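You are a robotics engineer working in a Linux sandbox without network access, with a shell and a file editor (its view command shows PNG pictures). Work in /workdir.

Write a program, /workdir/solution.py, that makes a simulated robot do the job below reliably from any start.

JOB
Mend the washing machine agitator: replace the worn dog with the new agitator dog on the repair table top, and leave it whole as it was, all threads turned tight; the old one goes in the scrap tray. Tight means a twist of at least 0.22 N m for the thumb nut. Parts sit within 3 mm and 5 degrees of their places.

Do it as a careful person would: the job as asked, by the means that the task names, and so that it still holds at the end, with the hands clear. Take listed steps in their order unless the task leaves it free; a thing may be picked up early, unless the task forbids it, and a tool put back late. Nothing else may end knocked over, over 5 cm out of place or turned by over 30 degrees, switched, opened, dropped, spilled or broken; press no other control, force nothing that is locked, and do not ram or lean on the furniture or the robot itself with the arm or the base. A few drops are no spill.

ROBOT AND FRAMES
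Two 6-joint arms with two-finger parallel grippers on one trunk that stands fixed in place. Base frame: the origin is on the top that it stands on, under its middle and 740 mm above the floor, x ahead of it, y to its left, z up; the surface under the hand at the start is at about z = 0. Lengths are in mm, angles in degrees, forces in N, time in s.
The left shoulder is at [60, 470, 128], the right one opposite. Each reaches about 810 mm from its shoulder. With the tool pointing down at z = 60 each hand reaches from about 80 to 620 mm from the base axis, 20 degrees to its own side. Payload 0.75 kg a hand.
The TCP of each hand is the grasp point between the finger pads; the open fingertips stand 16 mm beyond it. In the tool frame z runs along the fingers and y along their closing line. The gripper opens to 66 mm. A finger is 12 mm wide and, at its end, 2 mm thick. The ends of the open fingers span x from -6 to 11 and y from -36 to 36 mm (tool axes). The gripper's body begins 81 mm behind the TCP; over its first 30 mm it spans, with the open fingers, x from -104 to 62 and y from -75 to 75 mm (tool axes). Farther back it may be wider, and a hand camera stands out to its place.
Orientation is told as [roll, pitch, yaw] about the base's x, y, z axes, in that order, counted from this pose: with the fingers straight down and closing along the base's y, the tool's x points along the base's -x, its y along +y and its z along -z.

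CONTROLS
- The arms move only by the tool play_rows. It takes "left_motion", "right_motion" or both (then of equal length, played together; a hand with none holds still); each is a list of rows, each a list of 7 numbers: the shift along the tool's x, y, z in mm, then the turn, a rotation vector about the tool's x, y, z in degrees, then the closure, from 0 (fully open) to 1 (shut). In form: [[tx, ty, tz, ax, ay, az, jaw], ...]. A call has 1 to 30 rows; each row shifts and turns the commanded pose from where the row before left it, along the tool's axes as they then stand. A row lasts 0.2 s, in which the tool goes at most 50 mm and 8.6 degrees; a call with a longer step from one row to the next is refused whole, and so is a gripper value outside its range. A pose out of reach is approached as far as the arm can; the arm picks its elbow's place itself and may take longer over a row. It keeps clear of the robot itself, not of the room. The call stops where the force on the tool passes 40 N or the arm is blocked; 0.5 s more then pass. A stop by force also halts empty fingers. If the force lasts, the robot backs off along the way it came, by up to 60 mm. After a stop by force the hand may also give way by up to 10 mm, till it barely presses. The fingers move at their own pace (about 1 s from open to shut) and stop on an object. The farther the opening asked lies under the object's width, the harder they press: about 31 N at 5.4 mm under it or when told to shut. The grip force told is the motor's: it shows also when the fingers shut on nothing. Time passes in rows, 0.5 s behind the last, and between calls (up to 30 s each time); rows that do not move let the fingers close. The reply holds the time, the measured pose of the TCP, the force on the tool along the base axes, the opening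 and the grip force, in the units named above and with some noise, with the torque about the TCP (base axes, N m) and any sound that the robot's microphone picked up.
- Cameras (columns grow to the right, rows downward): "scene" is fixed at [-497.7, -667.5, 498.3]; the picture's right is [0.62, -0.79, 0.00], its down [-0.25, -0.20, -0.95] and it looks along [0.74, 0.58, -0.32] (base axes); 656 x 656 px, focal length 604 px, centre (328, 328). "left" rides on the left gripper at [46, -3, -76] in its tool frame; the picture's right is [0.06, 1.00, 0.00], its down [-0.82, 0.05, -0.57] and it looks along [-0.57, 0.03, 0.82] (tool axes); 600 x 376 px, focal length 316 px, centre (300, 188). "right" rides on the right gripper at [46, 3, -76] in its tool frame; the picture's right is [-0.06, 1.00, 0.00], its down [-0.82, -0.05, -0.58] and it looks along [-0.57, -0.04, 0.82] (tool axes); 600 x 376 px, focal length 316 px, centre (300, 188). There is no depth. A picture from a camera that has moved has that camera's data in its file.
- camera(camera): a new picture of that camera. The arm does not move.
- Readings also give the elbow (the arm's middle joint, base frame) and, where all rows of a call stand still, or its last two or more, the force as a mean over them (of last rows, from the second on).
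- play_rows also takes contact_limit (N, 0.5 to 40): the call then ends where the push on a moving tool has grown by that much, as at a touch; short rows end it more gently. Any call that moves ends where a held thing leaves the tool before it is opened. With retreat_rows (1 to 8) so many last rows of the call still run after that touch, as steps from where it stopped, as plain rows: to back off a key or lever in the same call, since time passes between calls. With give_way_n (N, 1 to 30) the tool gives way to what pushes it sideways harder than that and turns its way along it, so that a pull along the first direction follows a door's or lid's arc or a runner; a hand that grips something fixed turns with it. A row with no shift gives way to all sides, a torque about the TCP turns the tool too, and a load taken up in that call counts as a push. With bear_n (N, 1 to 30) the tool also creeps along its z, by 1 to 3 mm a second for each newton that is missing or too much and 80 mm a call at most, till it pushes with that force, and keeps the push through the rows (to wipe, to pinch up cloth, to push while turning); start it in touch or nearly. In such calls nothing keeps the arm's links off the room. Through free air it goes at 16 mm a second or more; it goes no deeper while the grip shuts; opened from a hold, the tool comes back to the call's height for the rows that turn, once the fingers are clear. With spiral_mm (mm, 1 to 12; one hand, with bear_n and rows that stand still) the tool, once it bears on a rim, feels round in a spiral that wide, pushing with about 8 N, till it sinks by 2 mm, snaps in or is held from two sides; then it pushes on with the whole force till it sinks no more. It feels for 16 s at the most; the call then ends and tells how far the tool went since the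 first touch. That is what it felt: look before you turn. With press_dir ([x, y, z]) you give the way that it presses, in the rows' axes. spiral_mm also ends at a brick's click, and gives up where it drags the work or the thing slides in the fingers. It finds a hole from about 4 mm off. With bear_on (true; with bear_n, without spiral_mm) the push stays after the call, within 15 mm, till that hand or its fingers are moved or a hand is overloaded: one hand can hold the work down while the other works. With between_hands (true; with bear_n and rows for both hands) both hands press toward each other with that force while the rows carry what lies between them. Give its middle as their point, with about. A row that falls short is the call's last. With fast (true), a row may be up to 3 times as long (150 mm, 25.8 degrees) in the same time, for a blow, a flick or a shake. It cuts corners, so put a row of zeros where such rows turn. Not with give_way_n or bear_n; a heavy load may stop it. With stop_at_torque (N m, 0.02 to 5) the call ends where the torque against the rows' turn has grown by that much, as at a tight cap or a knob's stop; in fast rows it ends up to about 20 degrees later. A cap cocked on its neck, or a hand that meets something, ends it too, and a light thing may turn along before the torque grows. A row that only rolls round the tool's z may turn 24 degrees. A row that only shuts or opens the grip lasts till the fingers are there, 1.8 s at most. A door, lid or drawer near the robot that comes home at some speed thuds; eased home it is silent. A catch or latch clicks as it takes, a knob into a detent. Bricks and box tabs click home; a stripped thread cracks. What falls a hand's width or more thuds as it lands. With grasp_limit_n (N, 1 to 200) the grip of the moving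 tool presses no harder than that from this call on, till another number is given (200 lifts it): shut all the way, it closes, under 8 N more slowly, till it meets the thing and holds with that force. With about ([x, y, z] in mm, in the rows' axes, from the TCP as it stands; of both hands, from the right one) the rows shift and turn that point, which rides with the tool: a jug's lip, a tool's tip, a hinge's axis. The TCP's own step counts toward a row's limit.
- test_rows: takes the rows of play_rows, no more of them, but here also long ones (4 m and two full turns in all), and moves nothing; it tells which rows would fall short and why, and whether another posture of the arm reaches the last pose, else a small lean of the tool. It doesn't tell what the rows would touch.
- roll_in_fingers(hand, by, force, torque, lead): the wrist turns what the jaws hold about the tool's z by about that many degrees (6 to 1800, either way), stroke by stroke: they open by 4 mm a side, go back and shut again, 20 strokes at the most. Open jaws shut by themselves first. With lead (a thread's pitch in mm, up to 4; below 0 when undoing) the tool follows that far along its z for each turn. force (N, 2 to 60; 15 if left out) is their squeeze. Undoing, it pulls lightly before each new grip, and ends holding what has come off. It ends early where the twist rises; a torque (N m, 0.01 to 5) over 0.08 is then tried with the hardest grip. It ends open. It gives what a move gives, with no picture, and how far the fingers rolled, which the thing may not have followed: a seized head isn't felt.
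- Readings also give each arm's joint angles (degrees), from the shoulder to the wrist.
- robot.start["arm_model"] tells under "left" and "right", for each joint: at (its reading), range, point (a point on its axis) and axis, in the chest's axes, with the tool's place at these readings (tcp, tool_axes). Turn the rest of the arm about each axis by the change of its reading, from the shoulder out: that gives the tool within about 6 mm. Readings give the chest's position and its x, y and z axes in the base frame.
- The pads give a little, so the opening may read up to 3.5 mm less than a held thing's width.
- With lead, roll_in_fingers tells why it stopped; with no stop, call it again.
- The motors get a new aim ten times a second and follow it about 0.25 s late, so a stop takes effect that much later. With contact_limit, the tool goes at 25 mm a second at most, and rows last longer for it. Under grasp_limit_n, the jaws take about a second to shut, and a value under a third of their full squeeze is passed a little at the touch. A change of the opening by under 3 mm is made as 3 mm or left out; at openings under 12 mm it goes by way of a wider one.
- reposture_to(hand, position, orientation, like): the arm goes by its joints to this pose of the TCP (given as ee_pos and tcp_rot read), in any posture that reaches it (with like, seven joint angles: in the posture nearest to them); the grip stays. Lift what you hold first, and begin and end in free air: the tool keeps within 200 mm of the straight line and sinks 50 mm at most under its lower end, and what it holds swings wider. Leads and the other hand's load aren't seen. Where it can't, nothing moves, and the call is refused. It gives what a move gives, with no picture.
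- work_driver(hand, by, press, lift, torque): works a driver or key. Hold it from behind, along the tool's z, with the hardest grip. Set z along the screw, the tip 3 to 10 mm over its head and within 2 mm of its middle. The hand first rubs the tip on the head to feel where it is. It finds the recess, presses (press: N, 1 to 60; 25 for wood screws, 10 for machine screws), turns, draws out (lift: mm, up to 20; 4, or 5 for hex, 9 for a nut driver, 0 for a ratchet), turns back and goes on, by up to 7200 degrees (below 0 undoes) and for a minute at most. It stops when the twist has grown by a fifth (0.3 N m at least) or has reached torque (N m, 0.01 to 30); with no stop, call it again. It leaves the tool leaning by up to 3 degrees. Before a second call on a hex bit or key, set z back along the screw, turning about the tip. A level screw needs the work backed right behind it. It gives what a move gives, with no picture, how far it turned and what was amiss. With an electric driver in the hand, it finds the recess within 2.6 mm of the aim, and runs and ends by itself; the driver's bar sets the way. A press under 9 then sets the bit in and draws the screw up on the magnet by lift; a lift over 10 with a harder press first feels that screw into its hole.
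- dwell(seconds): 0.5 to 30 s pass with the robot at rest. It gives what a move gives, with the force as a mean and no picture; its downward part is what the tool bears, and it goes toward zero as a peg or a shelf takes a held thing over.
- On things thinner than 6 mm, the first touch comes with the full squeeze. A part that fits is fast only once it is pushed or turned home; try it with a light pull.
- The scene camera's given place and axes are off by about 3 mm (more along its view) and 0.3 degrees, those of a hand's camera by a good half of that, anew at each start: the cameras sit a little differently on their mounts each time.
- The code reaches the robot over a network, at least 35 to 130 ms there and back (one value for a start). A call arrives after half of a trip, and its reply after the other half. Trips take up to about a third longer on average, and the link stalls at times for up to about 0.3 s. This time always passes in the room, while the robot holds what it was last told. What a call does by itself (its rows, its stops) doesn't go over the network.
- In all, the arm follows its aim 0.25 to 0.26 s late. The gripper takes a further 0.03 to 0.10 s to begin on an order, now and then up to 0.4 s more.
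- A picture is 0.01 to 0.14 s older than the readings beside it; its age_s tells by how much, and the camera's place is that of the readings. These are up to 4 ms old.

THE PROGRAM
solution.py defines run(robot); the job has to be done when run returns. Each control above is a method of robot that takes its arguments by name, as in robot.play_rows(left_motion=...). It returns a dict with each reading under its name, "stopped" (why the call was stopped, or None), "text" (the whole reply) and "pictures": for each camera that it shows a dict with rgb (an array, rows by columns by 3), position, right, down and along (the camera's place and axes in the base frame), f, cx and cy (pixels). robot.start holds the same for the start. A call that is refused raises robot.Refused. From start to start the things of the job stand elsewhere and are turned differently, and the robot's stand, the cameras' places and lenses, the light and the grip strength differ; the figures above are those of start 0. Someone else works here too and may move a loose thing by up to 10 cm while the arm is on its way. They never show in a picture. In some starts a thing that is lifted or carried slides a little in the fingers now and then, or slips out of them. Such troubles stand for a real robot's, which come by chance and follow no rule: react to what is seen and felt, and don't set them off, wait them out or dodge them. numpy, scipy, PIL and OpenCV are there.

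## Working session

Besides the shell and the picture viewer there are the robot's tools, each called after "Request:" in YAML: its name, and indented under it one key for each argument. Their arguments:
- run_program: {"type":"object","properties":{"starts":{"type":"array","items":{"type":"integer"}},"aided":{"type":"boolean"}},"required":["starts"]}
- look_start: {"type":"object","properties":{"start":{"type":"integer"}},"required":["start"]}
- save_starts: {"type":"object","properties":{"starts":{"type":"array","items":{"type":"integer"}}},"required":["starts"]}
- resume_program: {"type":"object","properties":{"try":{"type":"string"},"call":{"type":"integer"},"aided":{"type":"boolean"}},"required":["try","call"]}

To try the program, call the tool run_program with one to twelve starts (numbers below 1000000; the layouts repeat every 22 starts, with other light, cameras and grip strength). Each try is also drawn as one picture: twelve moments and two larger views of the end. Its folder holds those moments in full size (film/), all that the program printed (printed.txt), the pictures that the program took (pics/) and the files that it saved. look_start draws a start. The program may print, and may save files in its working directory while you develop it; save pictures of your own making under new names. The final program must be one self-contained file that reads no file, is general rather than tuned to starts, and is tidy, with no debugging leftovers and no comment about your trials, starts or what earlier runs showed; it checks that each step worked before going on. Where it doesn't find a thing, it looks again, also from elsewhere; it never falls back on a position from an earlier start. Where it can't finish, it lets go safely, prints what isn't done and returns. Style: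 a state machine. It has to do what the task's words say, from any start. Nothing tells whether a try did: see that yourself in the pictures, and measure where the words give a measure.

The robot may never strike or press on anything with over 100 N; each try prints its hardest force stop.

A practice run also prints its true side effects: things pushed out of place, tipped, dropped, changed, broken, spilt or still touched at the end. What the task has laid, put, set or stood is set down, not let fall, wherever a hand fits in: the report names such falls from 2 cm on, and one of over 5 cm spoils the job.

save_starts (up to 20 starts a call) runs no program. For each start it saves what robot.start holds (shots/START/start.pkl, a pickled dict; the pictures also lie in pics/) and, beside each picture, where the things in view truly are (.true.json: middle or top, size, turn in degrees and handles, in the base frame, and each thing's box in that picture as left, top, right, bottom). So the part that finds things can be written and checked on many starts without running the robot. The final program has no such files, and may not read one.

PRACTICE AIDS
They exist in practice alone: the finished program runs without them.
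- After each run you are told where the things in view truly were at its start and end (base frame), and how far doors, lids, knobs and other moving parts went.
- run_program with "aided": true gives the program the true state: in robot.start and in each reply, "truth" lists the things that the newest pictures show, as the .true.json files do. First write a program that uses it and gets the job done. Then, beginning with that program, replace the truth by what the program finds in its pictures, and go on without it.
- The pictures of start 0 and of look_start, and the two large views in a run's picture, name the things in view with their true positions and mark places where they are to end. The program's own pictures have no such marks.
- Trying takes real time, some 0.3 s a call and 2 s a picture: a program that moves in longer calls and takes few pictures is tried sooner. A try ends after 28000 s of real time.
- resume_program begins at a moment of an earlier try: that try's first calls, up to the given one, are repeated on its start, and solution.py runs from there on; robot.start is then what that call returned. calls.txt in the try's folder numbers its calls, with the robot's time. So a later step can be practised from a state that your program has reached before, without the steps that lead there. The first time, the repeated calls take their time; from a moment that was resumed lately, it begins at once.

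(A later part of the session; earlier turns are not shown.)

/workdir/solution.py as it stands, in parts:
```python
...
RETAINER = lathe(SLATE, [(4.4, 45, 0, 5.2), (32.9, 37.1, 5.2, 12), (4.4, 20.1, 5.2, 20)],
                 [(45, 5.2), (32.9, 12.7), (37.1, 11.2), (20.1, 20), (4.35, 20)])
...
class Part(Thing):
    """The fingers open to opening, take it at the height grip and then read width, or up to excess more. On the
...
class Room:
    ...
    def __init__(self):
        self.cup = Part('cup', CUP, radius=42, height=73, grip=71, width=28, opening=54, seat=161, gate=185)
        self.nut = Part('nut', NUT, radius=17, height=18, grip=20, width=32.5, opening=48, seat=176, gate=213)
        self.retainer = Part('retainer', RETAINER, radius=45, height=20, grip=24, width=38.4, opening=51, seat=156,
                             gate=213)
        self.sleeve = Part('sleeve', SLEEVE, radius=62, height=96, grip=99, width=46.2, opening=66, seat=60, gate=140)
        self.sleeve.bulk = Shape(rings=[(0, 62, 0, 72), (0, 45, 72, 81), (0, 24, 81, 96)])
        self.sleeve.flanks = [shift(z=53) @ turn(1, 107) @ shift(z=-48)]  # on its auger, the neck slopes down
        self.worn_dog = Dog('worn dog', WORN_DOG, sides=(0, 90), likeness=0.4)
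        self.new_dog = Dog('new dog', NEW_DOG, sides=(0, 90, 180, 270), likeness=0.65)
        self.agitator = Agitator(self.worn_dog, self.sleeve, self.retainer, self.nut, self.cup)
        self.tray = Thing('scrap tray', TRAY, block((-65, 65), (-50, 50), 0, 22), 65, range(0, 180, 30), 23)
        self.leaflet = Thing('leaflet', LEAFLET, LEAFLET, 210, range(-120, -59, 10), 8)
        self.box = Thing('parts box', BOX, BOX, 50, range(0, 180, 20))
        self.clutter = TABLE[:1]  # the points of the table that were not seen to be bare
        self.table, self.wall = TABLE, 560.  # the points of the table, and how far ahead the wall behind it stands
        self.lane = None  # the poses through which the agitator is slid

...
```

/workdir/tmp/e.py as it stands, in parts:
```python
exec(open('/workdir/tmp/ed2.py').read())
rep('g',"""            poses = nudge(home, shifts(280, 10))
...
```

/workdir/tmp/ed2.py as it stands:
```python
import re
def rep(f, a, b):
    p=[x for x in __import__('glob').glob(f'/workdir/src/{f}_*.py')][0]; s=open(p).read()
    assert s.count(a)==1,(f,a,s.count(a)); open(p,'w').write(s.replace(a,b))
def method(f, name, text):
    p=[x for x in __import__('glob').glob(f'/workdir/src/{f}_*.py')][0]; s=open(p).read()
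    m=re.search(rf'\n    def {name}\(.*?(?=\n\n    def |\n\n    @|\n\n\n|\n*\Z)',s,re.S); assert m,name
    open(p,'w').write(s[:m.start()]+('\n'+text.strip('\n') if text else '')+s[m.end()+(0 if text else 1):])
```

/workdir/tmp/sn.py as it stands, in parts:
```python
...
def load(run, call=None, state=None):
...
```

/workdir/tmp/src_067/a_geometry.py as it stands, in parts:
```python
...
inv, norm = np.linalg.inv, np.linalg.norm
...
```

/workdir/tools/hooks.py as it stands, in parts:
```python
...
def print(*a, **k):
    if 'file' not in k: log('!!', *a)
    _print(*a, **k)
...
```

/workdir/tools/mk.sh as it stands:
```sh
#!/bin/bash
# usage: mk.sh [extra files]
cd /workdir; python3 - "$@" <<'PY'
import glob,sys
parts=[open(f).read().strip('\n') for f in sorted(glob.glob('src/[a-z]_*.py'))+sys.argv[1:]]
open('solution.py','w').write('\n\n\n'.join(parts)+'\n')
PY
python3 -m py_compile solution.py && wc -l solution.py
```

```bash
cd /workdir && sed -n '/left the fingers/,$p' runs/068_start518/out.txt | cut -c1-260 | head -60; cat tmp/g.py; ls runs/068_start518/fits | tail -32 | tr '\n' ' '
```

```text
[75 t191 r366] !! While trying to take off the cup: the cup has left the fingers.
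[75 t191 r366] recover 
[76 t192 r367]  grip 12.0 -> 12.0 (185.2,70.6,318.2|-150.4,0.3)
[77 t194 r371]  grip 66.0 -> 65.8 (185.3,70.7,318.2|-150.4,0.3)
[78 t195 r372]  grip 66.0 -> 66.0 (260.5,-468.0,360.1|0.0,0.2)
[78 t195 r372]  search_agitator cup
[79 t197 r375]   fly left (246.0,83.9,344.1|-120.0,15.0) -> miss [ 1.   -0.09 -1.05] q [-59.  15.  49. -14. 108.  57.]
[80 t197 r377]   sight  agitator (199.0,8.9,0.1|0.0,0.0) 20.0 -> False (199.0,8.9,0.1|0.0,0.0) T(195,8,0|-106,0) #26 e0.34 c-0.10 all[0.34]
[81 t202 r383]   fly left (260.0,470.0,360.0|-0.0,0.0) -> miss [-2.31 -0.6   0.47] q [ -1. -24.  88.  -0. 117.  -0.]
[82 t207 r389]   fly right (244.8,-67.6,344.5|120.0,15.0) -> miss [ 1.17  0.5  -0.34] q [ 60.  19.  42.  12. 112. -54.]
[83 t207 r391]   sight  agitator (199.0,8.9,0.1|0.0,0.0) 20.0 -> False (199.0,8.9,0.1|0.0,0.0) T(195,8,0|-106,0) #27 e0.34 c-0.11 all[0.34]
[84 t212 r397]   fly right (260.0,-470.0,360.0|-0.0,0.0) -> miss [-0.96  2.14  0.01] q [  2. -24.  88.  -3. 118.   1.]
[85 t216 r402]   fly left (229.6,68.5,353.0|60.0,30.0) -> miss [-1.43 -0.91  0.47] q [ -56.    9.   59.  -28.   97. -122.]
[86 t216 r404]   sight  agitator (199.0,8.9,0.1|0.0,0.0) 20.0 -> True (198.6,8.0,-0.1|0.0,0.0) T(195,8,0|-106,0) #28 e0.54 c0.07 all[0.54]
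[86 t216 r404]   gauge  cup -> None seat 161.0 T(275,421,-20|178,145) #28 e0.33 c-0.87 all[0.33]
[86 t216 r413]   hunt cup -> False (185.1,70.4,0.0|0.5,0.0) T(275,421,-20|178,145) #28 e0.43 c-1.00 all[0.35, 0.42, 0.43]
[86 t216 r413]  locate cup
[87 t232 r430]   fly left (196.9,118.9,164.0|-100.0,15.0) -> miss [ 0.63  1.13 -1.55] q [-64.  -3. 107. -10.  64.  40.]
[88 t232 r434]   sight  cup (185.1,70.4,0.0|0.5,0.0) 33.0 -> False (185.1,70.4,0.0|0.5,0.0) T(275,421,-20|178,145) #29 e0.48 c-0.57 all[0.57, 0.42, 0.28, 0.34, 0.25, 0.32, 0.48, 0.35, 0.37]
[89 t237 r441]   fly left (262.3,116.8,237.3|180.0,15.0) -> miss [-0.3   1.67 -1.13] q [-55.  15.  70. -13. 104. 124.]
[91 t244 r451]   fly left (232.7,143.2,266.7|-0.0,15.0) -> miss [-0.06 -0.81 -0.46] q [-56.   8.  74. -13. 106. -58.]
[93 t247 r457]   fly left (261.1,411.8,172.8|40.0,0.0) -> miss [-0.81 -0.59  4.09] q [-17. -28. 126.  -0.  81. -56.]
[94 t247 r462]   sight  cup (276.0,420.0,0.0|0.5,0.0) 33.0 -> False (185.1,70.4,0.0|0.5,0.0) T(275,421,-20|178,145) #32 e0.42 c0.90 all[0.4, 0.39, 0.33, 0.39, 0.42, 0.35, 0.3, 0.35, 0.42]
[96 t258 r476]   fly left (292.8,422.7,172.8|-160.0,0.0) -> miss [ 0.08  0.87 -0.5 ] q [-12. -22. 123.  -1.  79. 149.]
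[97 t258 r481]   sight  cup (276.0,420.0,0.0|0.5,0.0) 33.0 -> False (185.1,70.4,0.0|0.5,0.0) T(275,421,-20|178,145) #33 e0.41 c0.90 all[0.29, 0.34, 0.28, 0.23, 0.33, 0.41, 0.28, 0.32, 0.34]
[98 t264 r488]   fly left (207.9,374.6,163.7|-140.0,30.0) -> miss [ 1.46 -1.42  0.92] q [-66. -33. 137.  28.  85.  70.]
[99 t264 r492]   sight  cup (244.5,409.5,0.0|0.5,0.0) 33.0 -> False (185.1,70.4,0.0|0.5,0.0) T(275,421,-20|178,145) #34 e0.39 c0.80 all[0.4, 0.35, 0.39, 0.45, 0.38, 0.36, 0.28, 0.36, 0.39]
[101 t276 r508]   fly left (209.3,464.1,226.0|120.0,30.0) -> miss [0.42 1.5  0.55] q [ 39. -45. 132. -30.  97. -84.]
[102 t276 r512]   sight  cup (244.5,409.5,0.0|0.5,0.0) 33.0 -> False (185.1,70.4,0.0|0.5,0.0) T(275,421,-20|178,145) #35 e0.45 c0.61 all[0.26, 0.29, 0.29, 0.33, 0.42, 0.45, 0.35, 0.35, 0.31]
[103 t286 r524]   fly left (215.7,499.4,190.6|-60.0,30.0) -> miss [-0.23  0.49  0.07] q [ 47. -39. 135. -29.  92. 109.]
[104 t286 r527]   sight  cup (276.0,388.5,0.0|0.5,0.0) 33.0 -> False (185.1,70.4,0.0|0.5,0.0) T(275,421,-20|178,145) #36 e0.49 c0.70 all[0.19, 0.49, 0.23, 0.26, 0.25, 0.26, 0.32, 0.39, 0.38]
[105 t295 r541]   fly left (233.5,321.3,147.0|60.0,30.0) -> miss [-3.32  2.15 -1.3 ] q [ -63.  -14.  126.   24.   85. -128.]
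[106 t295 r546]   sight  cup (276.0,388.5,0.0|0.5,0.0) 33.0 -> False (185.1,70.4,0.0|0.5,0.0) T(275,421,-20|178,145) #37 e0.53 c1.00 all[0.3, 0.51, 0.53, 0.47, 0.4, 0.42, 0.41, 0.45, 0.47]
[107 t304 r556]   fly left (231.9,492.7,315.4|-40.0,0.0) -> miss [-0.31 -1.15 -0.06] q [  7. -32. 102.  -0. 109.  47.]
[108 t304 r559]   sight  cup (276.0,451.5,0.0|0.5,0.0) 33.0 -> False (185.1,70.4,0.0|0.5,0.0) T(275,421,-20|178,145) #38 e0.50 c0.72 all[0.26, 0.35, 0.42, 0.24, 0.32, 0.32, 0.36, 0.42, 0.5]
[109 t312 r570]   fly left (320.1,410.3,315.4|140.0,0.0) -> miss [ 0.09 -0.35 -1.25] q [ -13.  -15.   89.   -1.  106. -152.]
[110 t312 r574]   sight  cup (276.0,451.5,0.0|0.5,0.0) 33.0 -> True (269.6,411.6,0.1|0.5,0.0) T(275,421,-20|178,145) #39 e0.44 c0.86 all[0.41, 0.31, 0.27, 0.34, 0.35, 0.35, 0.37, 0.44, 0.35]
[110 t312 r574] STATE CUP_OFF cpu 71 mem 466
[110 t312 r574] take_off cup
[110 t312 r577]  approach cup 
[111 t320 r586]   grip 54.0 -> 53.6 (320.6,409.8,314.3|139.9,0.2)
[112 t326 r594]   fly left (269.6,411.6,106.1|-29.5,0.0) -> miss [0.77 1.08 0.4 ] q [-16. -22. 136.  -0.  66.  14.]
[113 t326 r596]   sight  cup (269.6,411.6,0.1|0.5,0.0) 14.0 180.0 -> False (269.6,411.6,0.1|0.5,0.0) T(275,421,-20|178,145) #40 e0.28 c0.80 all[0.28]
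[113 t326 r596] !! While trying to take off the cup: the cup is not where it was.
[113 t326 r596] recover 
[114 t327 r597]  grip 65.6 -> 65.8 (270.4,412.7,106.6|-29.4,0.3)
[116 t330 r600]  grip 66.0 -> 65.8 (270.5,412.2,116.3|-29.2,0.1)
[117 t330 r602]  grip 66.0 -> 66.0 (258.6,-468.7,360.1|0.0,0.4)
[117 t330 r602]  locate cup
[118 t332 r604]   fly left (255.1,420.3,172.8|-20.0,0.0) -> miss [ 1.4  -1.2  -0.01] q [-15. -29. 128.  -1.  81.   6.]
[119 t332 r608]   sight  cup (269.6,411.6,0.0|0.5,0.0) 33.0 -> False (269.6,411.6,0.1|0.5,0.0) T(275,421,-20|178,145) #41 e0.43 c0.96 all[0.26, 0.34, 0.33, 0.24, 0.34, 0.35, 0.3, 0.33, 0.43]
[120 t341 r616]   fly left (286.7,406.8,172.8|140.0,0.0) -> miss [-1.32  0.14 -1.29] q [ -16.  -23.  123.   -1.   79. -155.]
[121 t341 r620]   sight  cup (276.0,420.0,0.0|0.5,0.0) 33.0 -> False (269.6,411.6,0.1|0.5,0.0) T(275,421,-20|178,145) #42 e0.40 c0.96 all[0.31, 0.29, 0.26, 0.25, 0.38, 0.36, 0.4, 0.35, 0.37]
[123 t354 r635]   fly left (292.4,434.0,164.0|-160.0,15.0) -> miss [-0.99  0.53 -0.42] q [ -4. -13. 118.  -6.  88. 157.]
[124 t354 r639]   sight  cup (244.5,420.0,0.0|0.5,0.0) 33.0 -> False (269.6,411.6,0.1|0.5,0.0) T(275,421,-20|178,145) #43 e0.41 c0.77 all[0.26, 0.28, 0.35, 0.37, 0.41, 0.41, 0.38, 0.35, 0.39]
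[125 t360 r644]   fly left (250.7,378.7,163.7|-160.0,30.0) -> miss [-1.22 -0.13  0.2 ] q [-53. -37. 140.  30.  70.  99.]
[126 t360 r648]   sight  cup (297.0,399.0,0.0|0.5,0.0) 33.0 -> True (272.8,409.9,-1.8|0.5,0.0) T(275,421,-20|178,145) #44 e0.42 c1.00 all[0.42, 0.37, 0.36, 0.33, 0.38, 0.37, 0.32, 0.35, 0.4]
[126 t360 r648] STATE CUP_OFF cpu 87 mem 684
[126 t360 r648] take_off cup
[126 t360 r651]  approach cup 
import sys,cv2,numpy as np,glob
run=sys.argv[1]; cols=int(sys.argv[2]); sc=float(sys.argv[3])
ims=[]
for n in sys.argv[4:]:
    for f in sorted(glob.glob(f'/workdir/runs/{run}/fits/{n}*')): ims.append(cv2.resize(cv2.imread(f),None,fx=sc,fy=sc,interpolation=cv2.INTER_AREA))
while len(ims)%cols: ims.append(ims[0]*0)
cv2.imwrite('/workdir/tmp/m.png',np.vstack([np.hstack(ims[i:i+cols]) for i in range(0,len(ims),cols)]))
026_agitator.jpg 027_agitator.jpg 028_agitator.jpg 028_gaugecup.jpg 028_huntcup.jpg 029_cup.jpg 032_cup.jpg 033_cup.jpg 034_cup.jpg 035_cup.jpg 036_cup.jpg 037_cup.jpg 038_cup.jpg 039_cup.jpg 040_cup.jpg 041_cup.jpg 042_cup.jpg 043_cup.jpg 044_cup.jpg 045_cup.jpg 046_cup.jpg 047_cup.jpg 048_cup.jpg 049_cup.jpg 050_cup.jpg 051_cup.jpg 052_cup.jpg 053_cup.jpg 054_cup.jpg 055_cup.jpg 056_cup.jpg 057_cup.jpg 
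```

```bash
cd /workdir && python3 tmp/g.py 068_start518 3 0.45 032 033 034 035 036 037 039 040 044
```

```text
(no output)
```

View /workdir/tmp/m.png

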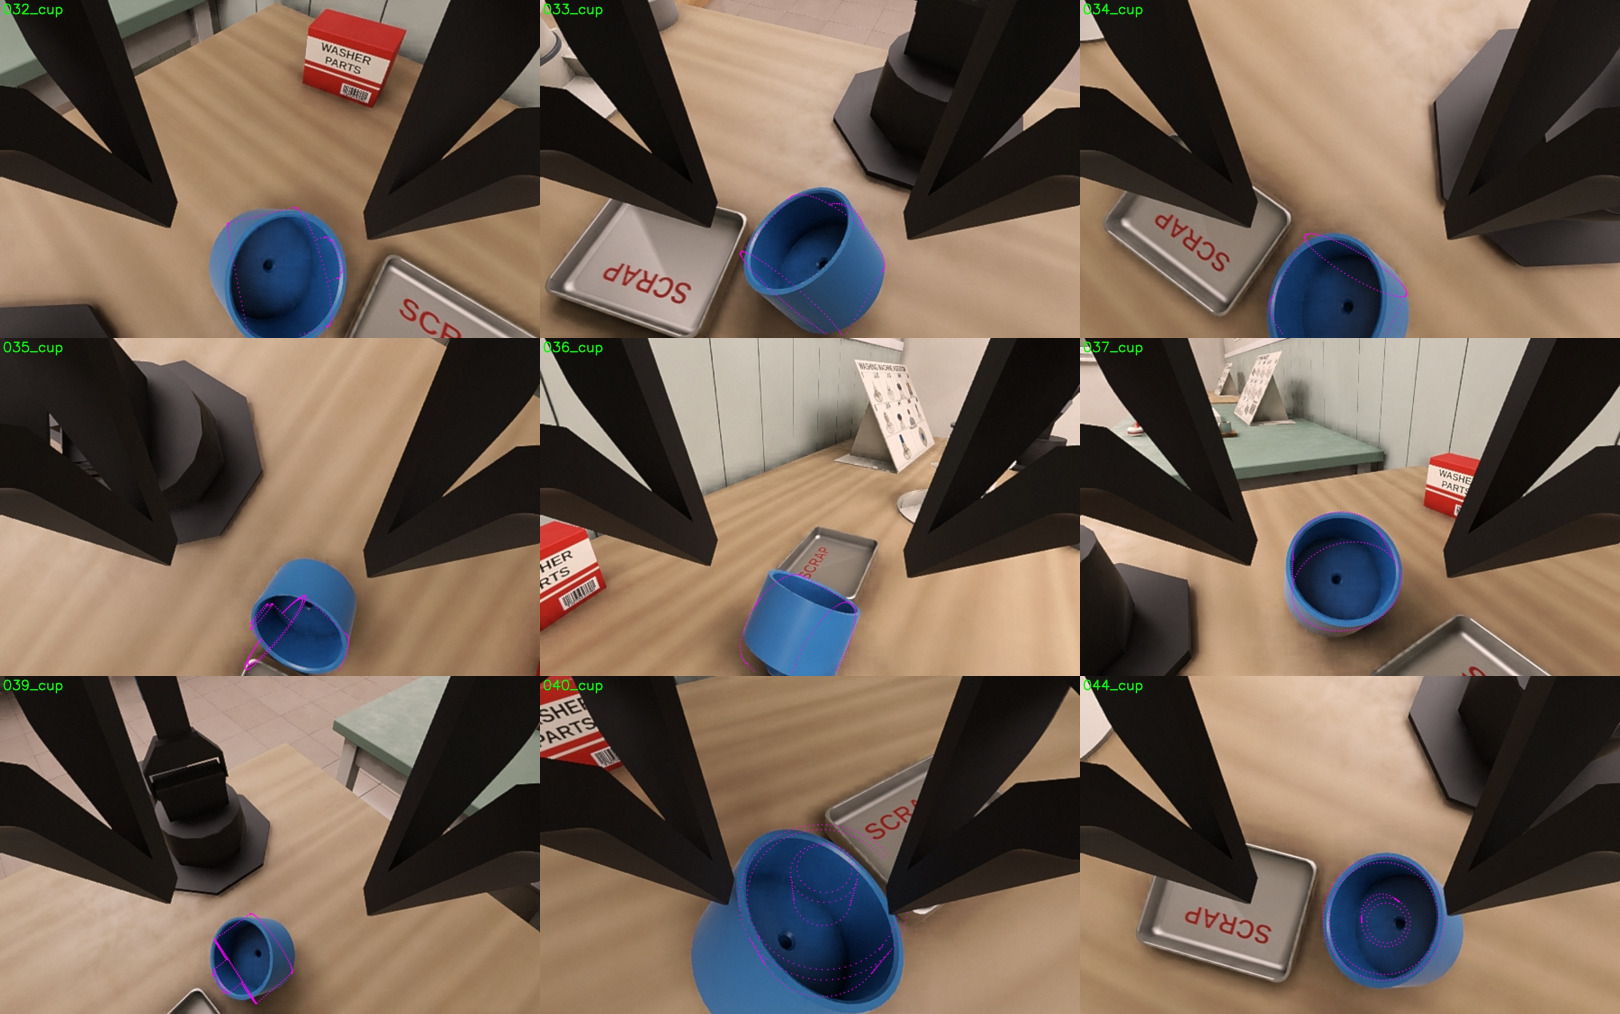

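```bash
cd /workdir && python3 - <<'E'
exec(open('tmp/ed2.py').read())
rep('g', """        self.retainer = Part('retainer', RETAINER""", """        self.nut.excess = 6  # a leaning hand may take it across its lobes
        self.retainer = Part('retainer', RETAINER""")
E
grep -n "excess" src/*.py; tools/mk.sh; tail -5 solution.py; grep -c "" solution.py; grep -n "open(\|pickle\|truth" solution.py; rm -rf tmp/src_069; cp -r src tmp/src_069
```

```text
src/g_room.py:22:    """The fingers open to opening, take it at the height grip and then read width, or up to excess more. On the
src/g_room.py:25:    play, likeness, excess = shifts(0, 1, 9, 0.25), 0.4, 3.5
src/g_room.py:55:    play, excess = shifts(1.5, 0.5), 8.
src/g_room.py:105:        self.nut.excess = 6  # a leaning hand may take it across its lobes
src/i_fitter.py:45:        if not -3.5 < arm.gap - part.width < part.excess:
1924 solution.py
        self.check_seat(arm, cup, 3 if arm.sound == 'snap' else 0.8)


def run(robot):
    Job(robot).run()
1924
```

```bash
cd /workdir && sed -i 's/# a leaning hand may take it across its lobes/# in a leaning hand it may read wider/' src/g_room.py && tools/mk.sh && rm -rf tmp/src_069 && cp -r src tmp/src_069 && cp solution.py tmp/solution_069.py && python3 -c "import ast;ast.parse(open('solution.py').read())"
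```

```text
1924 solution.py
```

Request:
run_program:
  starts: [600,601,602,603,604,605,606,607,608,609,610,611]
  aided: false

```text
start 600: the program ran to its end; ended at 431 s after 166 calls; force stops 0; side effects: none; picture: runs/069_start600/film.png
truly, at the start (base frame, mm): agitator base middle [249.0, 17.0, 105.0], turned -87.0 degrees; thrust ring middle [249.0, 17.0, 57.0], turned -87.0 degrees; agitator dog middle [158.0, -273.0, 11.0], turned 50.0 degrees; auger sleeve middle [249.0, 17.0, 108.0], turned -87.0 degrees; retainer plate middle [249.0, 17.0, 166.0], turned -87.0 degrees; softener cup middle [249.0, 17.0, 198.0], turned -87.0 degrees; scrap top [371.0, 261.0, 4.0], turned -129.0 degrees; scrap tray middle [371.0, 261.0, 11.0], turned -129.0 degrees; leaflet middle [409.0, -355.0, 133.0], turned -90.0 degrees
truly, at the end (base frame, mm): agitator base middle [249.0, 17.0, 105.0], turned -87.0 degrees; thrust ring middle [249.0, 17.0, 57.0], turned -87.0 degrees; agitator dog middle [158.0, -273.0, 11.0], turned 50.0 degrees; auger sleeve middle [249.0, 17.0, 108.0], turned -87.0 degrees; retainer plate middle [249.0, 17.0, 166.0], turned -87.0 degrees; thumb nut middle [249.0, 17.0, 185.0], turned -87.0 degrees; softener cup middle [608.0, 283.0, 41.0], turned 29.0 degrees; scrap top [371.0, 261.0, 4.0], turned -129.0 degrees; leaflet middle [409.0, -355.0, 133.0], turned -90.0 degrees; washer parts box middle [530.0, 520.0, 40.0], turned -78.0 degrees; scrap tray middle [371.0, 261.0, 11.0], turned -129.0 degrees
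While trying to take off the cup: the cup has left the fingers.
While trying to take off the cup: the cup cannot be found.
While trying to take off the cup: no hand can bring the cup to its place.
While trying to take off the cup: no hand can bring the cup to its place.
While trying to take off the cup: no hand can bring the cup to its place.
While trying to take off the cup: no hand can bring the cup to its place.
Not done: take off the cup; slide the agitator to where a hand can work on it; unscrew the nut; take off the retainer; take off the sleeve; put the worn dog in the scrap tray; set in the new dog; put on the sleeve; put on the retainer; screw the nut tight; press on the cup; slide the agitator back.

start 601: the program ran to its end; ended at 1096 s after 737 calls; force stops 0; side effects: none; picture: runs/069_start601/film.png
truly, at the start (base frame, mm): agitator base middle [203.0, 244.0, 105.0], turned -55.0 degrees; thrust ring middle [203.0, 244.0, 57.0], turned -55.0 degrees; agitator dog middle [212.0, -98.0, 11.0], turned 154.0 degrees; auger sleeve middle [203.0, 244.0, 108.0], turned -55.0 degrees; retainer plate middle [203.0, 244.0, 166.0], turned -55.0 degrees; softener cup middle [203.0, 244.0, 198.0], turned -55.0 degrees; scrap top [270.0, 486.0, 4.0], turned -80.0 degrees; scrap tray middle [270.0, 486.0, 11.0], turned -80.0 degrees; leaflet middle [429.0, -154.0, 133.0], turned -98.0 degrees
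truly, at the end (base frame, mm): agitator base middle [201.0, 247.0, 105.0], turned -56.0 degrees; thrust ring middle [201.0, 247.0, 57.0], turned -56.0 degrees; auger sleeve middle [201.0, 247.0, 108.0], turned -58.0 degrees; retainer plate middle [201.0, 247.0, 166.0], turned -54.0 degrees; softener cup middle [201.0, 247.0, 198.0], turned -51.0 degrees; worn dog middle [268.0, 486.0, 15.0], turned -170.0 degrees; scrap top [270.0, 486.0, 4.0], turned -80.0 degrees; scrap tray middle [270.0, 486.0, 11.0], turned -80.0 degrees; leaflet middle [429.0, -154.0, 133.0], turned -98.0 degrees
The agitator is mended.

start 602: the program ran to its end; ended at 1116 s after 766 calls; force stops 0; side effects: none; picture: runs/069_start602/film.png
truly, at the start (base frame, mm): agitator base middle [166.0, 186.0, 105.0], turned -106.0 degrees; thrust ring middle [166.0, 186.0, 57.0], turned -106.0 degrees; agitator dog middle [140.0, 11.0, 11.0], turned 71.0 degrees; auger sleeve middle [166.0, 186.0, 108.0], turned -106.0 degrees; retainer plate middle [166.0, 186.0, 166.0], turned -106.0 degrees; softener cup middle [166.0, 186.0, 198.0], turned -106.0 degrees; scrap top [364.0, 425.0, 4.0], turned -63.0 degrees; scrap tray middle [364.0, 425.0, 11.0], turned -63.0 degrees; washer parts box middle [530.0, 720.0, 40.0], turned -78.0 degrees
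truly, at the end (base frame, mm): agitator base middle [168.0, 186.0, 105.0], turned -106.0 degrees; thrust ring middle [168.0, 186.0, 57.0], turned -107.0 degrees; auger sleeve middle [169.0, 187.0, 108.0], turned -107.0 degrees; retainer plate middle [168.0, 186.0, 165.0], turned -107.0 degrees; softener cup middle [168.0, 186.0, 198.0], turned -105.0 degrees; worn dog middle [364.0, 427.0, 15.0], turned 177.0 degrees; scrap top [364.0, 425.0, 4.0], turned -63.0 degrees; scrap tray middle [364.0, 425.0, 11.0], turned -63.0 degrees
The agitator is mended.

start 603: the program ran to its end; ended at 1066 s after 756 calls; force stops 0; side effects: none; picture: runs/069_start603/film.png
truly, at the start (base frame, mm): agitator base middle [197.0, -115.0, 105.0], turned -95.0 degrees; thrust ring middle [197.0, -115.0, 57.0], turned -95.0 degrees; agitator dog middle [200.0, -362.0, 11.0], turned -146.0 degrees; auger sleeve middle [197.0, -115.0, 108.0], turned -95.0 degrees; retainer plate middle [197.0, -115.0, 166.0], turned -95.0 degrees; softener cup middle [197.0, -115.0, 198.0], turned -95.0 degrees; scrap top [212.0, 225.0, 4.0], turned -107.0 degrees; leaflet middle [443.0, -407.0, 133.0], turned -87.0 degrees; washer parts box middle [530.0, 420.0, 40.0], turned -78.0 degrees; scrap tray middle [212.0, 225.0, 11.0], turned -107.0 degrees
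truly, at the end (base frame, mm): agitator base middle [197.0, -114.0, 105.0], turned -97.0 degrees; thrust ring middle [197.0, -114.0, 57.0], turned -98.0 degrees; auger sleeve middle [197.0, -114.0, 108.0], turned -99.0 degrees; retainer plate middle [197.0, -114.0, 166.0], turned -99.0 degrees; softener cup middle [197.0, -114.0, 198.0], turned -97.0 degrees; worn dog middle [210.0, 223.0, 15.0], turned -47.0 degrees; scrap top [212.0, 225.0, 4.0], turned -107.0 degrees; leaflet middle [443.0, -407.0, 133.0], turned -87.0 degrees; scrap tray middle [212.0, 225.0, 11.0], turned -107.0 degrees
The agitator is mended.

start 604: the program ran to its end; ended at 1034 s after 738 calls; force stops 0; side effects: none; picture: runs/069_start604/film.png
truly, at the start (base frame, mm): agitator base middle [204.0, 224.0, 105.0], turned -54.0 degrees; thrust ring middle [204.0, 224.0, 57.0], turned -54.0 degrees; agitator dog middle [171.0, -53.0, 11.0], turned -124.0 degrees; auger sleeve middle [204.0, 224.0, 108.0], turned -54.0 degrees; retainer plate middle [204.0, 224.0, 166.0], turned -54.0 degrees; softener cup middle [204.0, 224.0, 198.0], turned -54.0 degrees; scrap top [279.0, 531.0, 4.0], turned -90.0 degrees; scrap tray middle [279.0, 531.0, 11.0], turned -90.0 degrees
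truly, at the end (base frame, mm): agitator base middle [203.0, 225.0, 105.0], turned -55.0 degrees; thrust ring middle [204.0, 224.0, 57.0], turned -55.0 degrees; auger sleeve middle [204.0, 225.0, 108.0], turned -53.0 degrees; retainer plate middle [203.0, 225.0, 166.0], turned -55.0 degrees; softener cup middle [203.0, 225.0, 198.0], turned -52.0 degrees; worn dog middle [290.0, 532.0, 15.0], turned 180.0 degrees; scrap top [279.0, 531.0, 4.0], turned -90.0 degrees; scrap tray middle [279.0, 531.0, 11.0], turned -90.0 degrees
The agitator is mended.

start 605: the program ran to its end; ended at 971 s after 699 calls; force stops 0; side effects: none; picture: runs/069_start605/film.png
truly, at the start (base frame, mm): agitator base middle [77.0, 231.0, 105.0], turned -143.0 degrees; thrust ring middle [77.0, 231.0, 57.0], turned -143.0 degrees; agitator dog middle [217.0, -67.0, 11.0], turned 102.0 degrees; auger sleeve middle [77.0, 231.0, 108.0], turned -143.0 degrees; retainer plate middle [77.0, 231.0, 166.0], turned -143.0 degrees; softener cup middle [77.0, 231.0, 198.0], turned -143.0 degrees; scrap top [239.0, 477.0, 4.0], turned -87.0 degrees; scrap tray middle [239.0, 477.0, 11.0], turned -87.0 degrees; leaflet middle [472.0, -136.0, 133.0], turned -73.0 degrees
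truly, at the end (base frame, mm): agitator base middle [77.0, 231.0, 105.0], turned -142.0 degrees; thrust ring middle [78.0, 231.0, 57.0], turned -142.0 degrees; auger sleeve middle [77.0, 231.0, 108.0], turned -143.0 degrees; retainer plate middle [77.0, 231.0, 166.0], turned -142.0 degrees; softener cup middle [77.0, 231.0, 198.0], turned -142.0 degrees; worn dog middle [239.0, 476.0, 15.0], turned -177.0 degrees; scrap top [239.0, 477.0, 4.0], turned -87.0 degrees; scrap tray middle [239.0, 477.0, 11.0], turned -87.0 degrees
The agitator is mended.

start 606: the program ran to its end; ended at 1160 s after 812 calls; force stops 0; side effects: none; picture: runs/069_start606/film.png
truly, at the start (base frame, mm): agitator base middle [195.0, 7.0, 105.0], turned -106.0 degrees; thrust ring middle [195.0, 7.0, 57.0], turned -106.0 degrees; agitator dog middle [235.0, -280.0, 11.0], turned 149.0 degrees; auger sleeve middle [195.0, 7.0, 108.0], turned -106.0 degrees; retainer plate middle [195.0, 7.0, 166.0], turned -106.0 degrees; softener cup middle [195.0, 7.0, 198.0], turned -106.0 degrees; scrap top [313.0, 289.0, 4.0], turned -83.0 degrees; leaflet middle [448.0, -371.0, 133.0], turned -91.0 degrees; scrap tray middle [313.0, 289.0, 11.0], turned -83.0 degrees
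truly, at the end (base frame, mm): agitator base middle [193.0, 7.0, 105.0], turned -107.0 degrees; thrust ring middle [193.0, 7.0, 57.0], turned -107.0 degrees; auger sleeve middle [193.0, 7.0, 108.0], turned -109.0 degrees; retainer plate middle [193.0, 7.0, 166.0], turned -108.0 degrees; softener cup middle [193.0, 7.0, 198.0], turned -107.0 degrees; leaflet middle [448.0, -371.0, 133.0], turned -91.0 degrees; scrap tray middle [314.0, 289.0, 11.0], turned -83.0 degrees
While trying to put on the sleeve: the sleeve is not where it was.
The agitator is mended.

start 607: the program ran to its end; ended at 1060 s after 717 calls; force stops 0; side effects: none; picture: runs/069_start607/film.png
truly, at the start (base frame, mm): agitator base middle [131.0, -220.0, 105.0], turned -118.0 degrees; thrust ring middle [131.0, -220.0, 57.0], turned -118.0 degrees; agitator dog middle [240.0, -414.0, 11.0], turned -165.0 degrees; auger sleeve middle [131.0, -220.0, 108.0], turned -118.0 degrees; retainer plate middle [131.0, -220.0, 166.0], turned -118.0 degrees; softener cup middle [131.0, -220.0, 198.0], turned -118.0 degrees; leaflet middle [412.0, -406.0, 133.0], turned -85.0 degrees; washer parts box middle [530.0, 320.0, 40.0], turned -78.0 degrees
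truly, at the end (base frame, mm): agitator base middle [131.0, -221.0, 105.0], turned -119.0 degrees; thrust ring middle [131.0, -220.0, 57.0], turned -120.0 degrees; agitator dog middle [106.0, -208.0, 123.0], turned 150.0 degrees; auger sleeve middle [131.0, -221.0, 108.0], turned -123.0 degrees; retainer plate middle [131.0, -221.0, 166.0], turned -113.0 degrees; softener cup middle [131.0, -221.0, 198.0], turned -117.0 degrees; worn dog middle [253.0, 27.0, 15.0], turned -95.0 degrees; scrap top [251.0, 28.0, 4.0], turned -64.0 degrees; leaflet middle [412.0, -406.0, 133.0], turned -85.0 degrees; washer parts box middle [530.0, 320.0, 40.0], turned -78.0 degrees
The agitator is mended.

start 608: the program ran to its end; ended at 1082 s after 743 calls; force stops 0; side effects: none; picture: runs/069_start608/film.png
truly, at the start (base frame, mm): agitator base middle [91.0, 212.0, 105.0], turned -125.0 degrees; thrust ring middle [91.0, 212.0, 57.0], turned -125.0 degrees; agitator dog middle [161.0, -62.0, 11.0], turned -134.0 degrees; auger sleeve middle [91.0, 212.0, 108.0], turned -125.0 degrees; retainer plate middle [91.0, 212.0, 166.0], turned -125.0 degrees; softener cup middle [91.0, 212.0, 198.0], turned -125.0 degrees; scrap top [229.0, 458.0, 4.0], turned -96.0 degrees; scrap tray middle [229.0, 458.0, 11.0], turned -96.0 degrees; leaflet middle [362.0, -219.0, 133.0], turned -104.0 degrees; washer parts box middle [480.0, 670.0, 40.0], turned -78.0 degrees
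truly, at the end (base frame, mm): agitator base middle [92.0, 213.0, 105.0], turned -127.0 degrees; thrust ring middle [92.0, 213.0, 57.0], turned -127.0 degrees; auger sleeve middle [92.0, 213.0, 108.0], turned -129.0 degrees; retainer plate middle [92.0, 213.0, 166.0], turned -129.0 degrees; softener cup middle [92.0, 213.0, 198.0], turned -126.0 degrees; worn dog middle [228.0, 460.0, 15.0], turned 144.0 degrees; scrap top [229.0, 458.0, 4.0], turned -96.0 degrees; scrap tray middle [229.0, 458.0, 11.0], turned -96.0 degrees; leaflet middle [362.0, -219.0, 133.0], turned -104.0 degrees; washer parts box middle [480.0, 670.0, 40.0], turned -78.0 degrees
The agitator is mended.

start 609: the program ran to its end; ended at 1170 s after 811 calls; force stops 0; side effects: none; picture: runs/069_start609/film.png
truly, at the start (base frame, mm): agitator base middle [216.0, -103.0, 105.0], turned -117.0 degrees; thrust ring middle [216.0, -103.0, 57.0], turned -117.0 degrees; agitator dog middle [240.0, -401.0, 11.0], turned 45.0 degrees; auger sleeve middle [216.0, -103.0, 108.0], turned -117.0 degrees; retainer plate middle [216.0, -103.0, 166.0], turned -117.0 degrees; softener cup middle [216.0, -103.0, 198.0], turned -117.0 degrees; scrap top [166.0, 227.0, 4.0], turned -113.0 degrees; leaflet middle [390.0, -487.0, 133.0], turned -95.0 degrees; washer parts box middle [530.0, 420.0, 40.0], turned -78.0 degrees; scrap tray middle [166.0, 227.0, 11.0], turned -113.0 degrees
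truly, at the end (base frame, mm): agitator base middle [217.0, -103.0, 105.0], turned -117.0 degrees; thrust ring middle [217.0, -102.0, 57.0], turned -117.0 degrees; auger sleeve middle [218.0, -102.0, 108.0], turned -111.0 degrees; retainer plate middle [218.0, -103.0, 166.0], turned -112.0 degrees; softener cup middle [217.0, -103.0, 198.0], turned -117.0 degrees; worn dog middle [171.0, 223.0, 15.0], turned -111.0 degrees; scrap top [166.0, 227.0, 4.0], turned -113.0 degrees; leaflet middle [390.0, -487.0, 133.0], turned -95.0 degrees; washer parts box middle [530.0, 420.0, 40.0], turned -78.0 degrees; scrap tray middle [166.0, 227.0, 11.0], turned -113.0 degrees
While trying to take off the sleeve: the sleeve has left the fingers.
While trying to put the worn dog in the scrap tray: the right arm cannot reach far enough.
The agitator is mended.

start 610: the program ran to its end; ended at 1088 s after 755 calls; force stops 0; side effects: none; picture: runs/069_start610/film.png
truly, at the start (base frame, mm): agitator base middle [150.0, 235.0, 105.0], turned -68.0 degrees; thrust ring middle [150.0, 235.0, 57.0], turned -68.0 degrees; agitator dog middle [176.0, -31.0, 11.0], turned 168.0 degrees; auger sleeve middle [150.0, 235.0, 108.0], turned -68.0 degrees; retainer plate middle [150.0, 235.0, 166.0], turned -68.0 degrees; softener cup middle [150.0, 235.0, 198.0], turned -68.0 degrees; scrap top [288.0, 500.0, 4.0], turned -128.0 degrees; leaflet middle [392.0, -224.0, 133.0], turned -75.0 degrees; scrap tray middle [288.0, 500.0, 11.0], turned -128.0 degrees
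truly, at the end (base frame, mm): agitator base middle [149.0, 234.0, 105.0], turned -69.0 degrees; thrust ring middle [148.0, 235.0, 57.0], turned -69.0 degrees; auger sleeve middle [149.0, 235.0, 108.0], turned -69.0 degrees; retainer plate middle [149.0, 234.0, 165.0], turned -69.0 degrees; softener cup middle [149.0, 234.0, 198.0], turned -67.0 degrees; worn dog middle [288.0, 499.0, 15.0], turned 172.0 degrees; scrap top [288.0, 500.0, 4.0], turned -128.0 degrees; scrap tray middle [288.0, 500.0, 11.0], turned -128.0 degrees; leaflet middle [392.0, -224.0, 133.0], turned -75.0 degrees
While trying to put on the sleeve: the sleeve is not where it was.
The agitator is mended.

start 611: the program ran to its end; ended at 1292 s after 859 calls; force stops 0; side effects: none; picture: runs/069_start611/film.png
truly, at the start (base frame, mm): agitator base middle [83.0, 201.0, 105.0], turned -91.0 degrees; thrust ring middle [83.0, 201.0, 57.0], turned -91.0 degrees; agitator dog middle [178.0, -128.0, 11.0], turned 33.0 degrees; auger sleeve middle [83.0, 201.0, 108.0], turned -91.0 degrees; retainer plate middle [83.0, 201.0, 166.0], turned -91.0 degrees; softener cup middle [83.0, 201.0, 198.0], turned -91.0 degrees; scrap top [226.0, 537.0, 4.0], turned -78.0 degrees; scrap tray middle [226.0, 537.0, 11.0], turned -78.0 degrees; leaflet middle [416.0, -114.0, 133.0], turned -75.0 degrees
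truly, at the end (base frame, mm): agitator base middle [81.0, 200.0, 105.0], turned -90.0 degrees; thrust ring middle [81.0, 200.0, 57.0], turned -91.0 degrees; auger sleeve middle [81.0, 200.0, 108.0], turned -91.0 degrees; retainer plate middle [81.0, 200.0, 166.0], turned -86.0 degrees; softener cup middle [81.0, 200.0, 198.0], turned -85.0 degrees; worn dog middle [236.0, 521.0, 15.0], turned -168.0 degrees; scrap top [226.0, 537.0, 4.0], turned -78.0 degrees; scrap tray middle [226.0, 537.0, 11.0], turned -78.0 degrees
While trying to set in the new dog: the new dog is not where it was.
While trying to set in the new dog: the new dog is not where it was.
While trying to set in the new dog: the new dog is not where it was.
The agitator is mended.
```

```bash
cd /workdir && ls runs/069_start606/film runs/069_start606 && cat tmp/pg.py
```

```text
runs/069_start606:
calls.txt
film
film.png
pics
printed.txt
solution.py

runs/069_start606/film:
00_0s.png
01_39s.png
02_87s.png
03_144s.png
04_212s.png
05_296s.png
06_371s.png
07_508s.png
08_697s.png
09_861s.png
10_1009s.png
11_1160s.png
import sys,cv2,numpy as np,glob,json
run=sys.argv[1]; cols=int(sys.argv[2]); sc=float(sys.argv[3]); ims=[]
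for n in sys.argv[4:]:
    for f in sorted(glob.glob(f'/workdir/runs/{run}/pics/{int(n):03d}_*.png')):
        im=cv2.imread(f)[::-1,::-1].copy(); im=cv2.resize(im,None,fx=sc,fy=sc,interpolation=cv2.INTER_AREA)
        p=json.load(open(f[:-3]+'json'))['position']
        cv2.putText(im,f'{n} {np.round(p).astype(int).tolist()}',(4,16),0,.5,(0,255,0),1); ims.append(im)
while len(ims)%cols: ims.append(ims[0]*0)
cv2.imwrite('/workdir/tmp/m.png',np.vstack([np.hstack(ims[i:i+cols]) for i in range(0,len(ims),cols)]))
```

View /workdir/runs/069_start600/film.png

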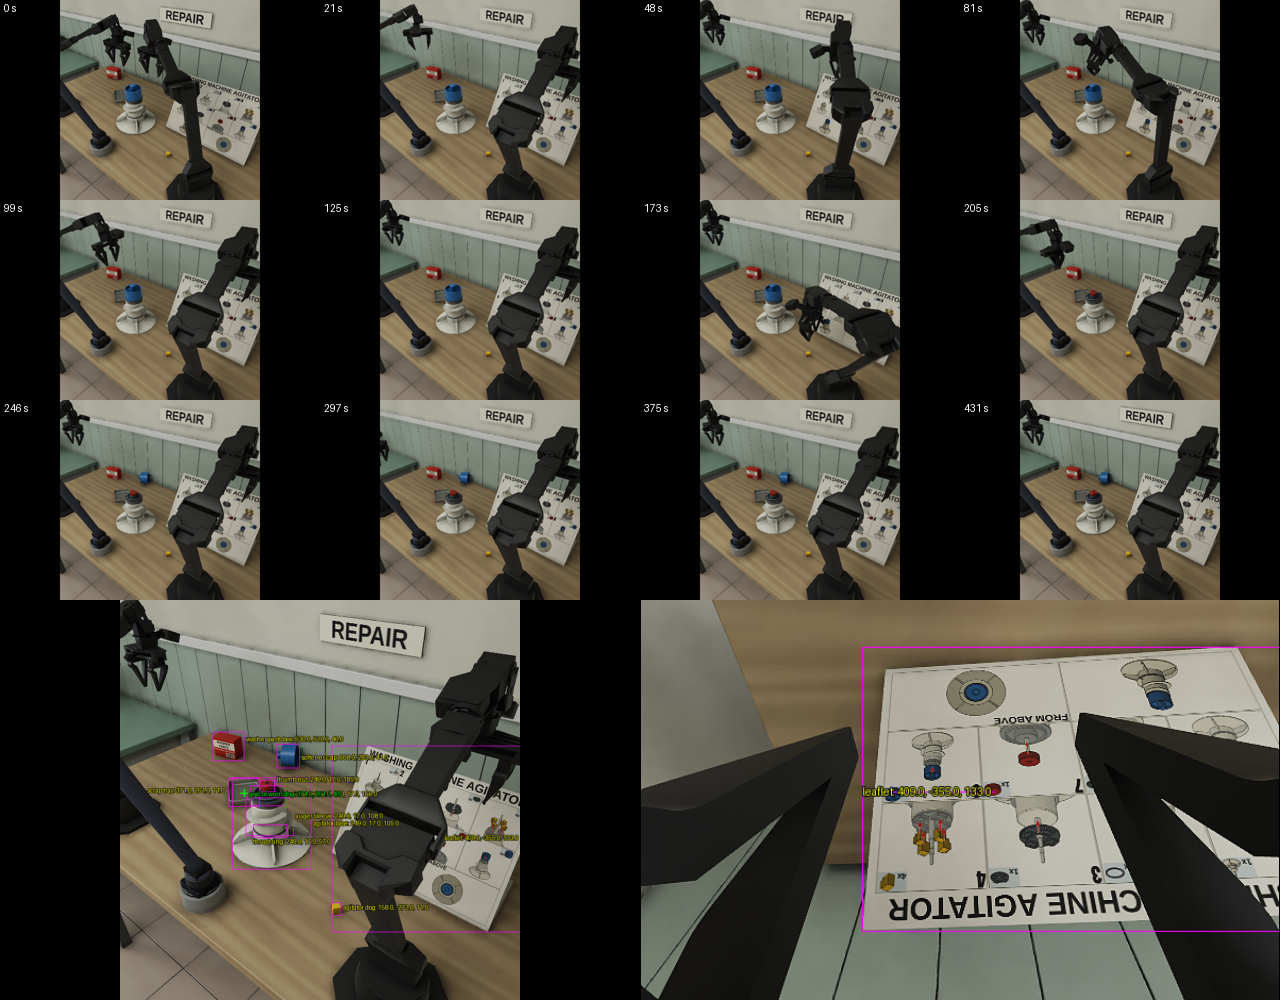

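View /workdir/runs/069_start606/film.png

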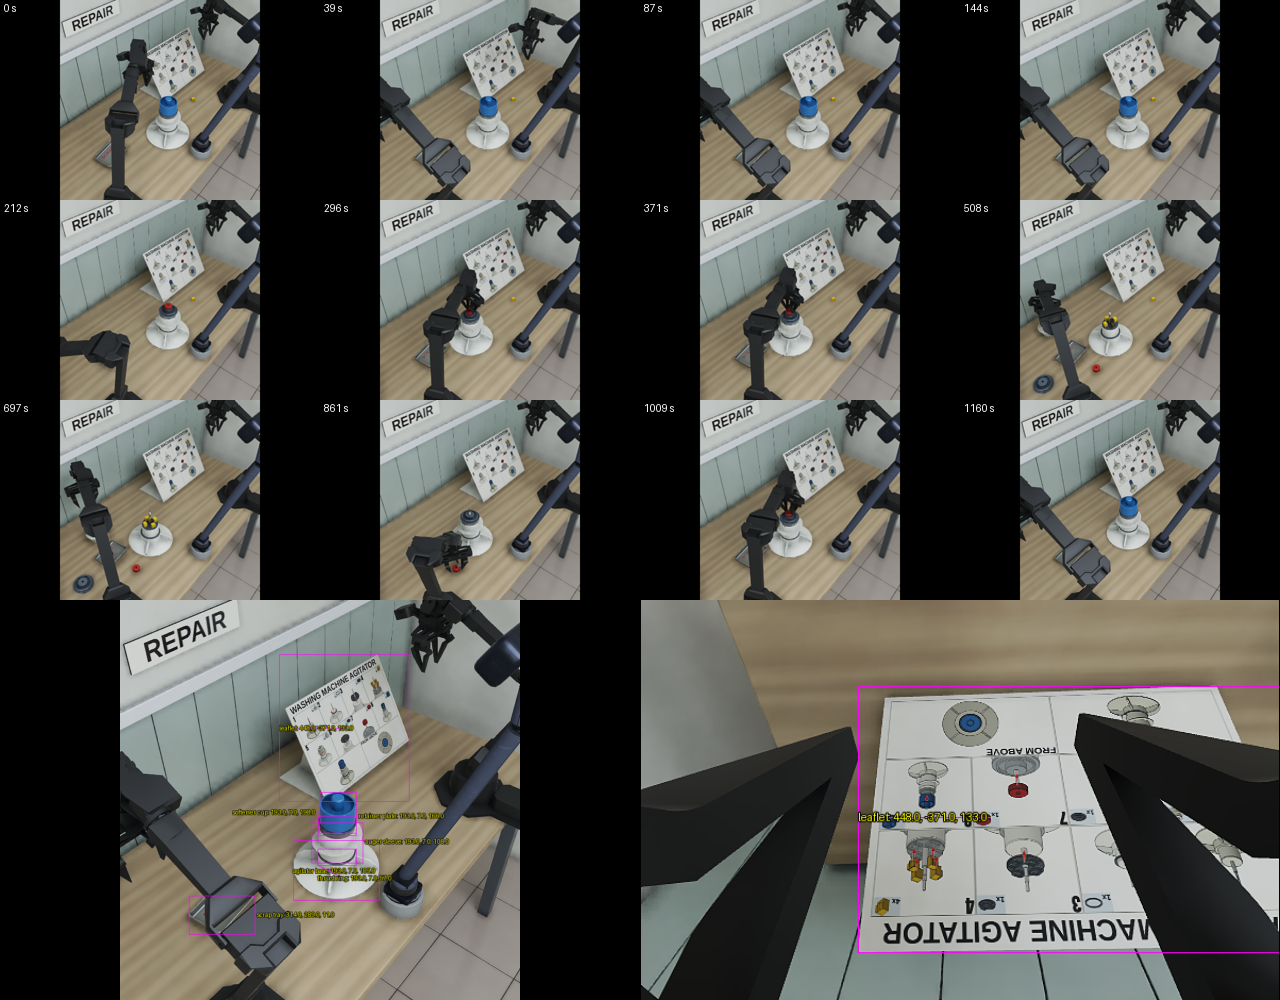

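```bash
cd /workdir && cat > tmp/where.py <<'E'
import sys,glob,json,numpy as np,cv2
run=sys.argv[1]; p=np.array(eval(sys.argv[2]),float); out=[]
for f in sorted(glob.glob(f'/workdir/runs/{run}/pics/*.json')):
    j=json.load(open(f))
    if 'scene' in f or 'position' not in j: continue
    d=p-j['position']; z=d@j['along']; 
    if z<10: continue
    u,v=d@j['right']/z*j['f']+j['cx'],d@j['down']/z*j['f']+j['cy']
    if 20<u<580 and 15<v<360: out.append((f.split('/')[-1][:3],int(np.linalg.norm(d))))
print(out)
E
python3 tmp/where.py 069_start606 "(313,289,10)"; python3 tmp/where.py 069_start611 "(178,-128,10)"; grep -n "" runs/069_start611/calls.txt | sed -n 1,3p
```

```text
[('000', 446), ('004', 444), ('006', 462), ('009', 456), ('011', 435), ('014', 418), ('016', 423), ('029', 787), ('032', 755), ('037', 583), ('043', 720), ('053', 493), ('055', 450), ('068', 241), ('153', 461), ('155', 436), ('158', 418), ('162', 415), ('165', 384), ('174', 349), ('185', 348), ('194', 350), ('207', 349), ('215', 351), ('226', 351), ('238', 350), ('253', 350), ('264', 400), ('268', 221), ('281', 228), ('363', 391), ('384', 389), ('387', 193), ('389', 141), ('403', 140), ('409', 388), ('431', 345), ('444', 342), ('474', 392), ('476', 316), ('477', 315), ('491', 390), ('505', 354), ('635', 228), ('642', 212), ('654', 228), ('680', 370), ('691', 367), ('698', 366), ('707', 366), ('718', 365), ('730', 362), ('741', 363), ('754', 360)]
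[('011', 650), ('014', 645), ('027', 446), ('029', 483), ('032', 493), ('034', 466), ('052', 626), ('064', 633), ('079', 230), ('083', 243), ('087', 290), ('152', 539), ('161', 525), ('279', 496), ('288', 458), ('294', 495), ('315', 545), ('322', 449), ('329', 545), ('350', 511), ('390', 510), ('396', 136), ('406', 104), ('415', 133), ('437', 238), ('447', 355), ('450', 335), ('453', 512), ('470', 510), ('526', 331), ('529', 511), ('569', 495), ('593', 547), ('595', 493), ('631', 548), ('633', 496), ('658', 496), ('660', 492), ('684', 499), ('686', 494), ('710', 493), ('712', 488), ('730', 490), ('839', 496)]
1:1 1.6 s play_rows
2:2 6.0 s play_rows
3:3 6.0 s camera
```

```bash
cd /workdir && python3 tmp/pg.py 069_start606 3 0.7 403 409 635 642 654 754 && cp tmp/m.png tmp/m1.png; ls runs/069_start611/pics | grep png | sed -n '/^39[0-9]/,/^52[0-9]/p' | tr '\n' ' '
```

```text
390_left.png 392_left.png 396_right.png 406_right.png 415_right.png 417_right.png 431_right.png 437_left.png 443_left.png 447_right.png 450_left.png 453_left.png 455_left.png 461_right.png 466_right.png 470_left.png 472_left.png 476_right.png 487_right.png 494_right.png 496_right.png 511_right.png 517_left.png 524_left.png 
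```

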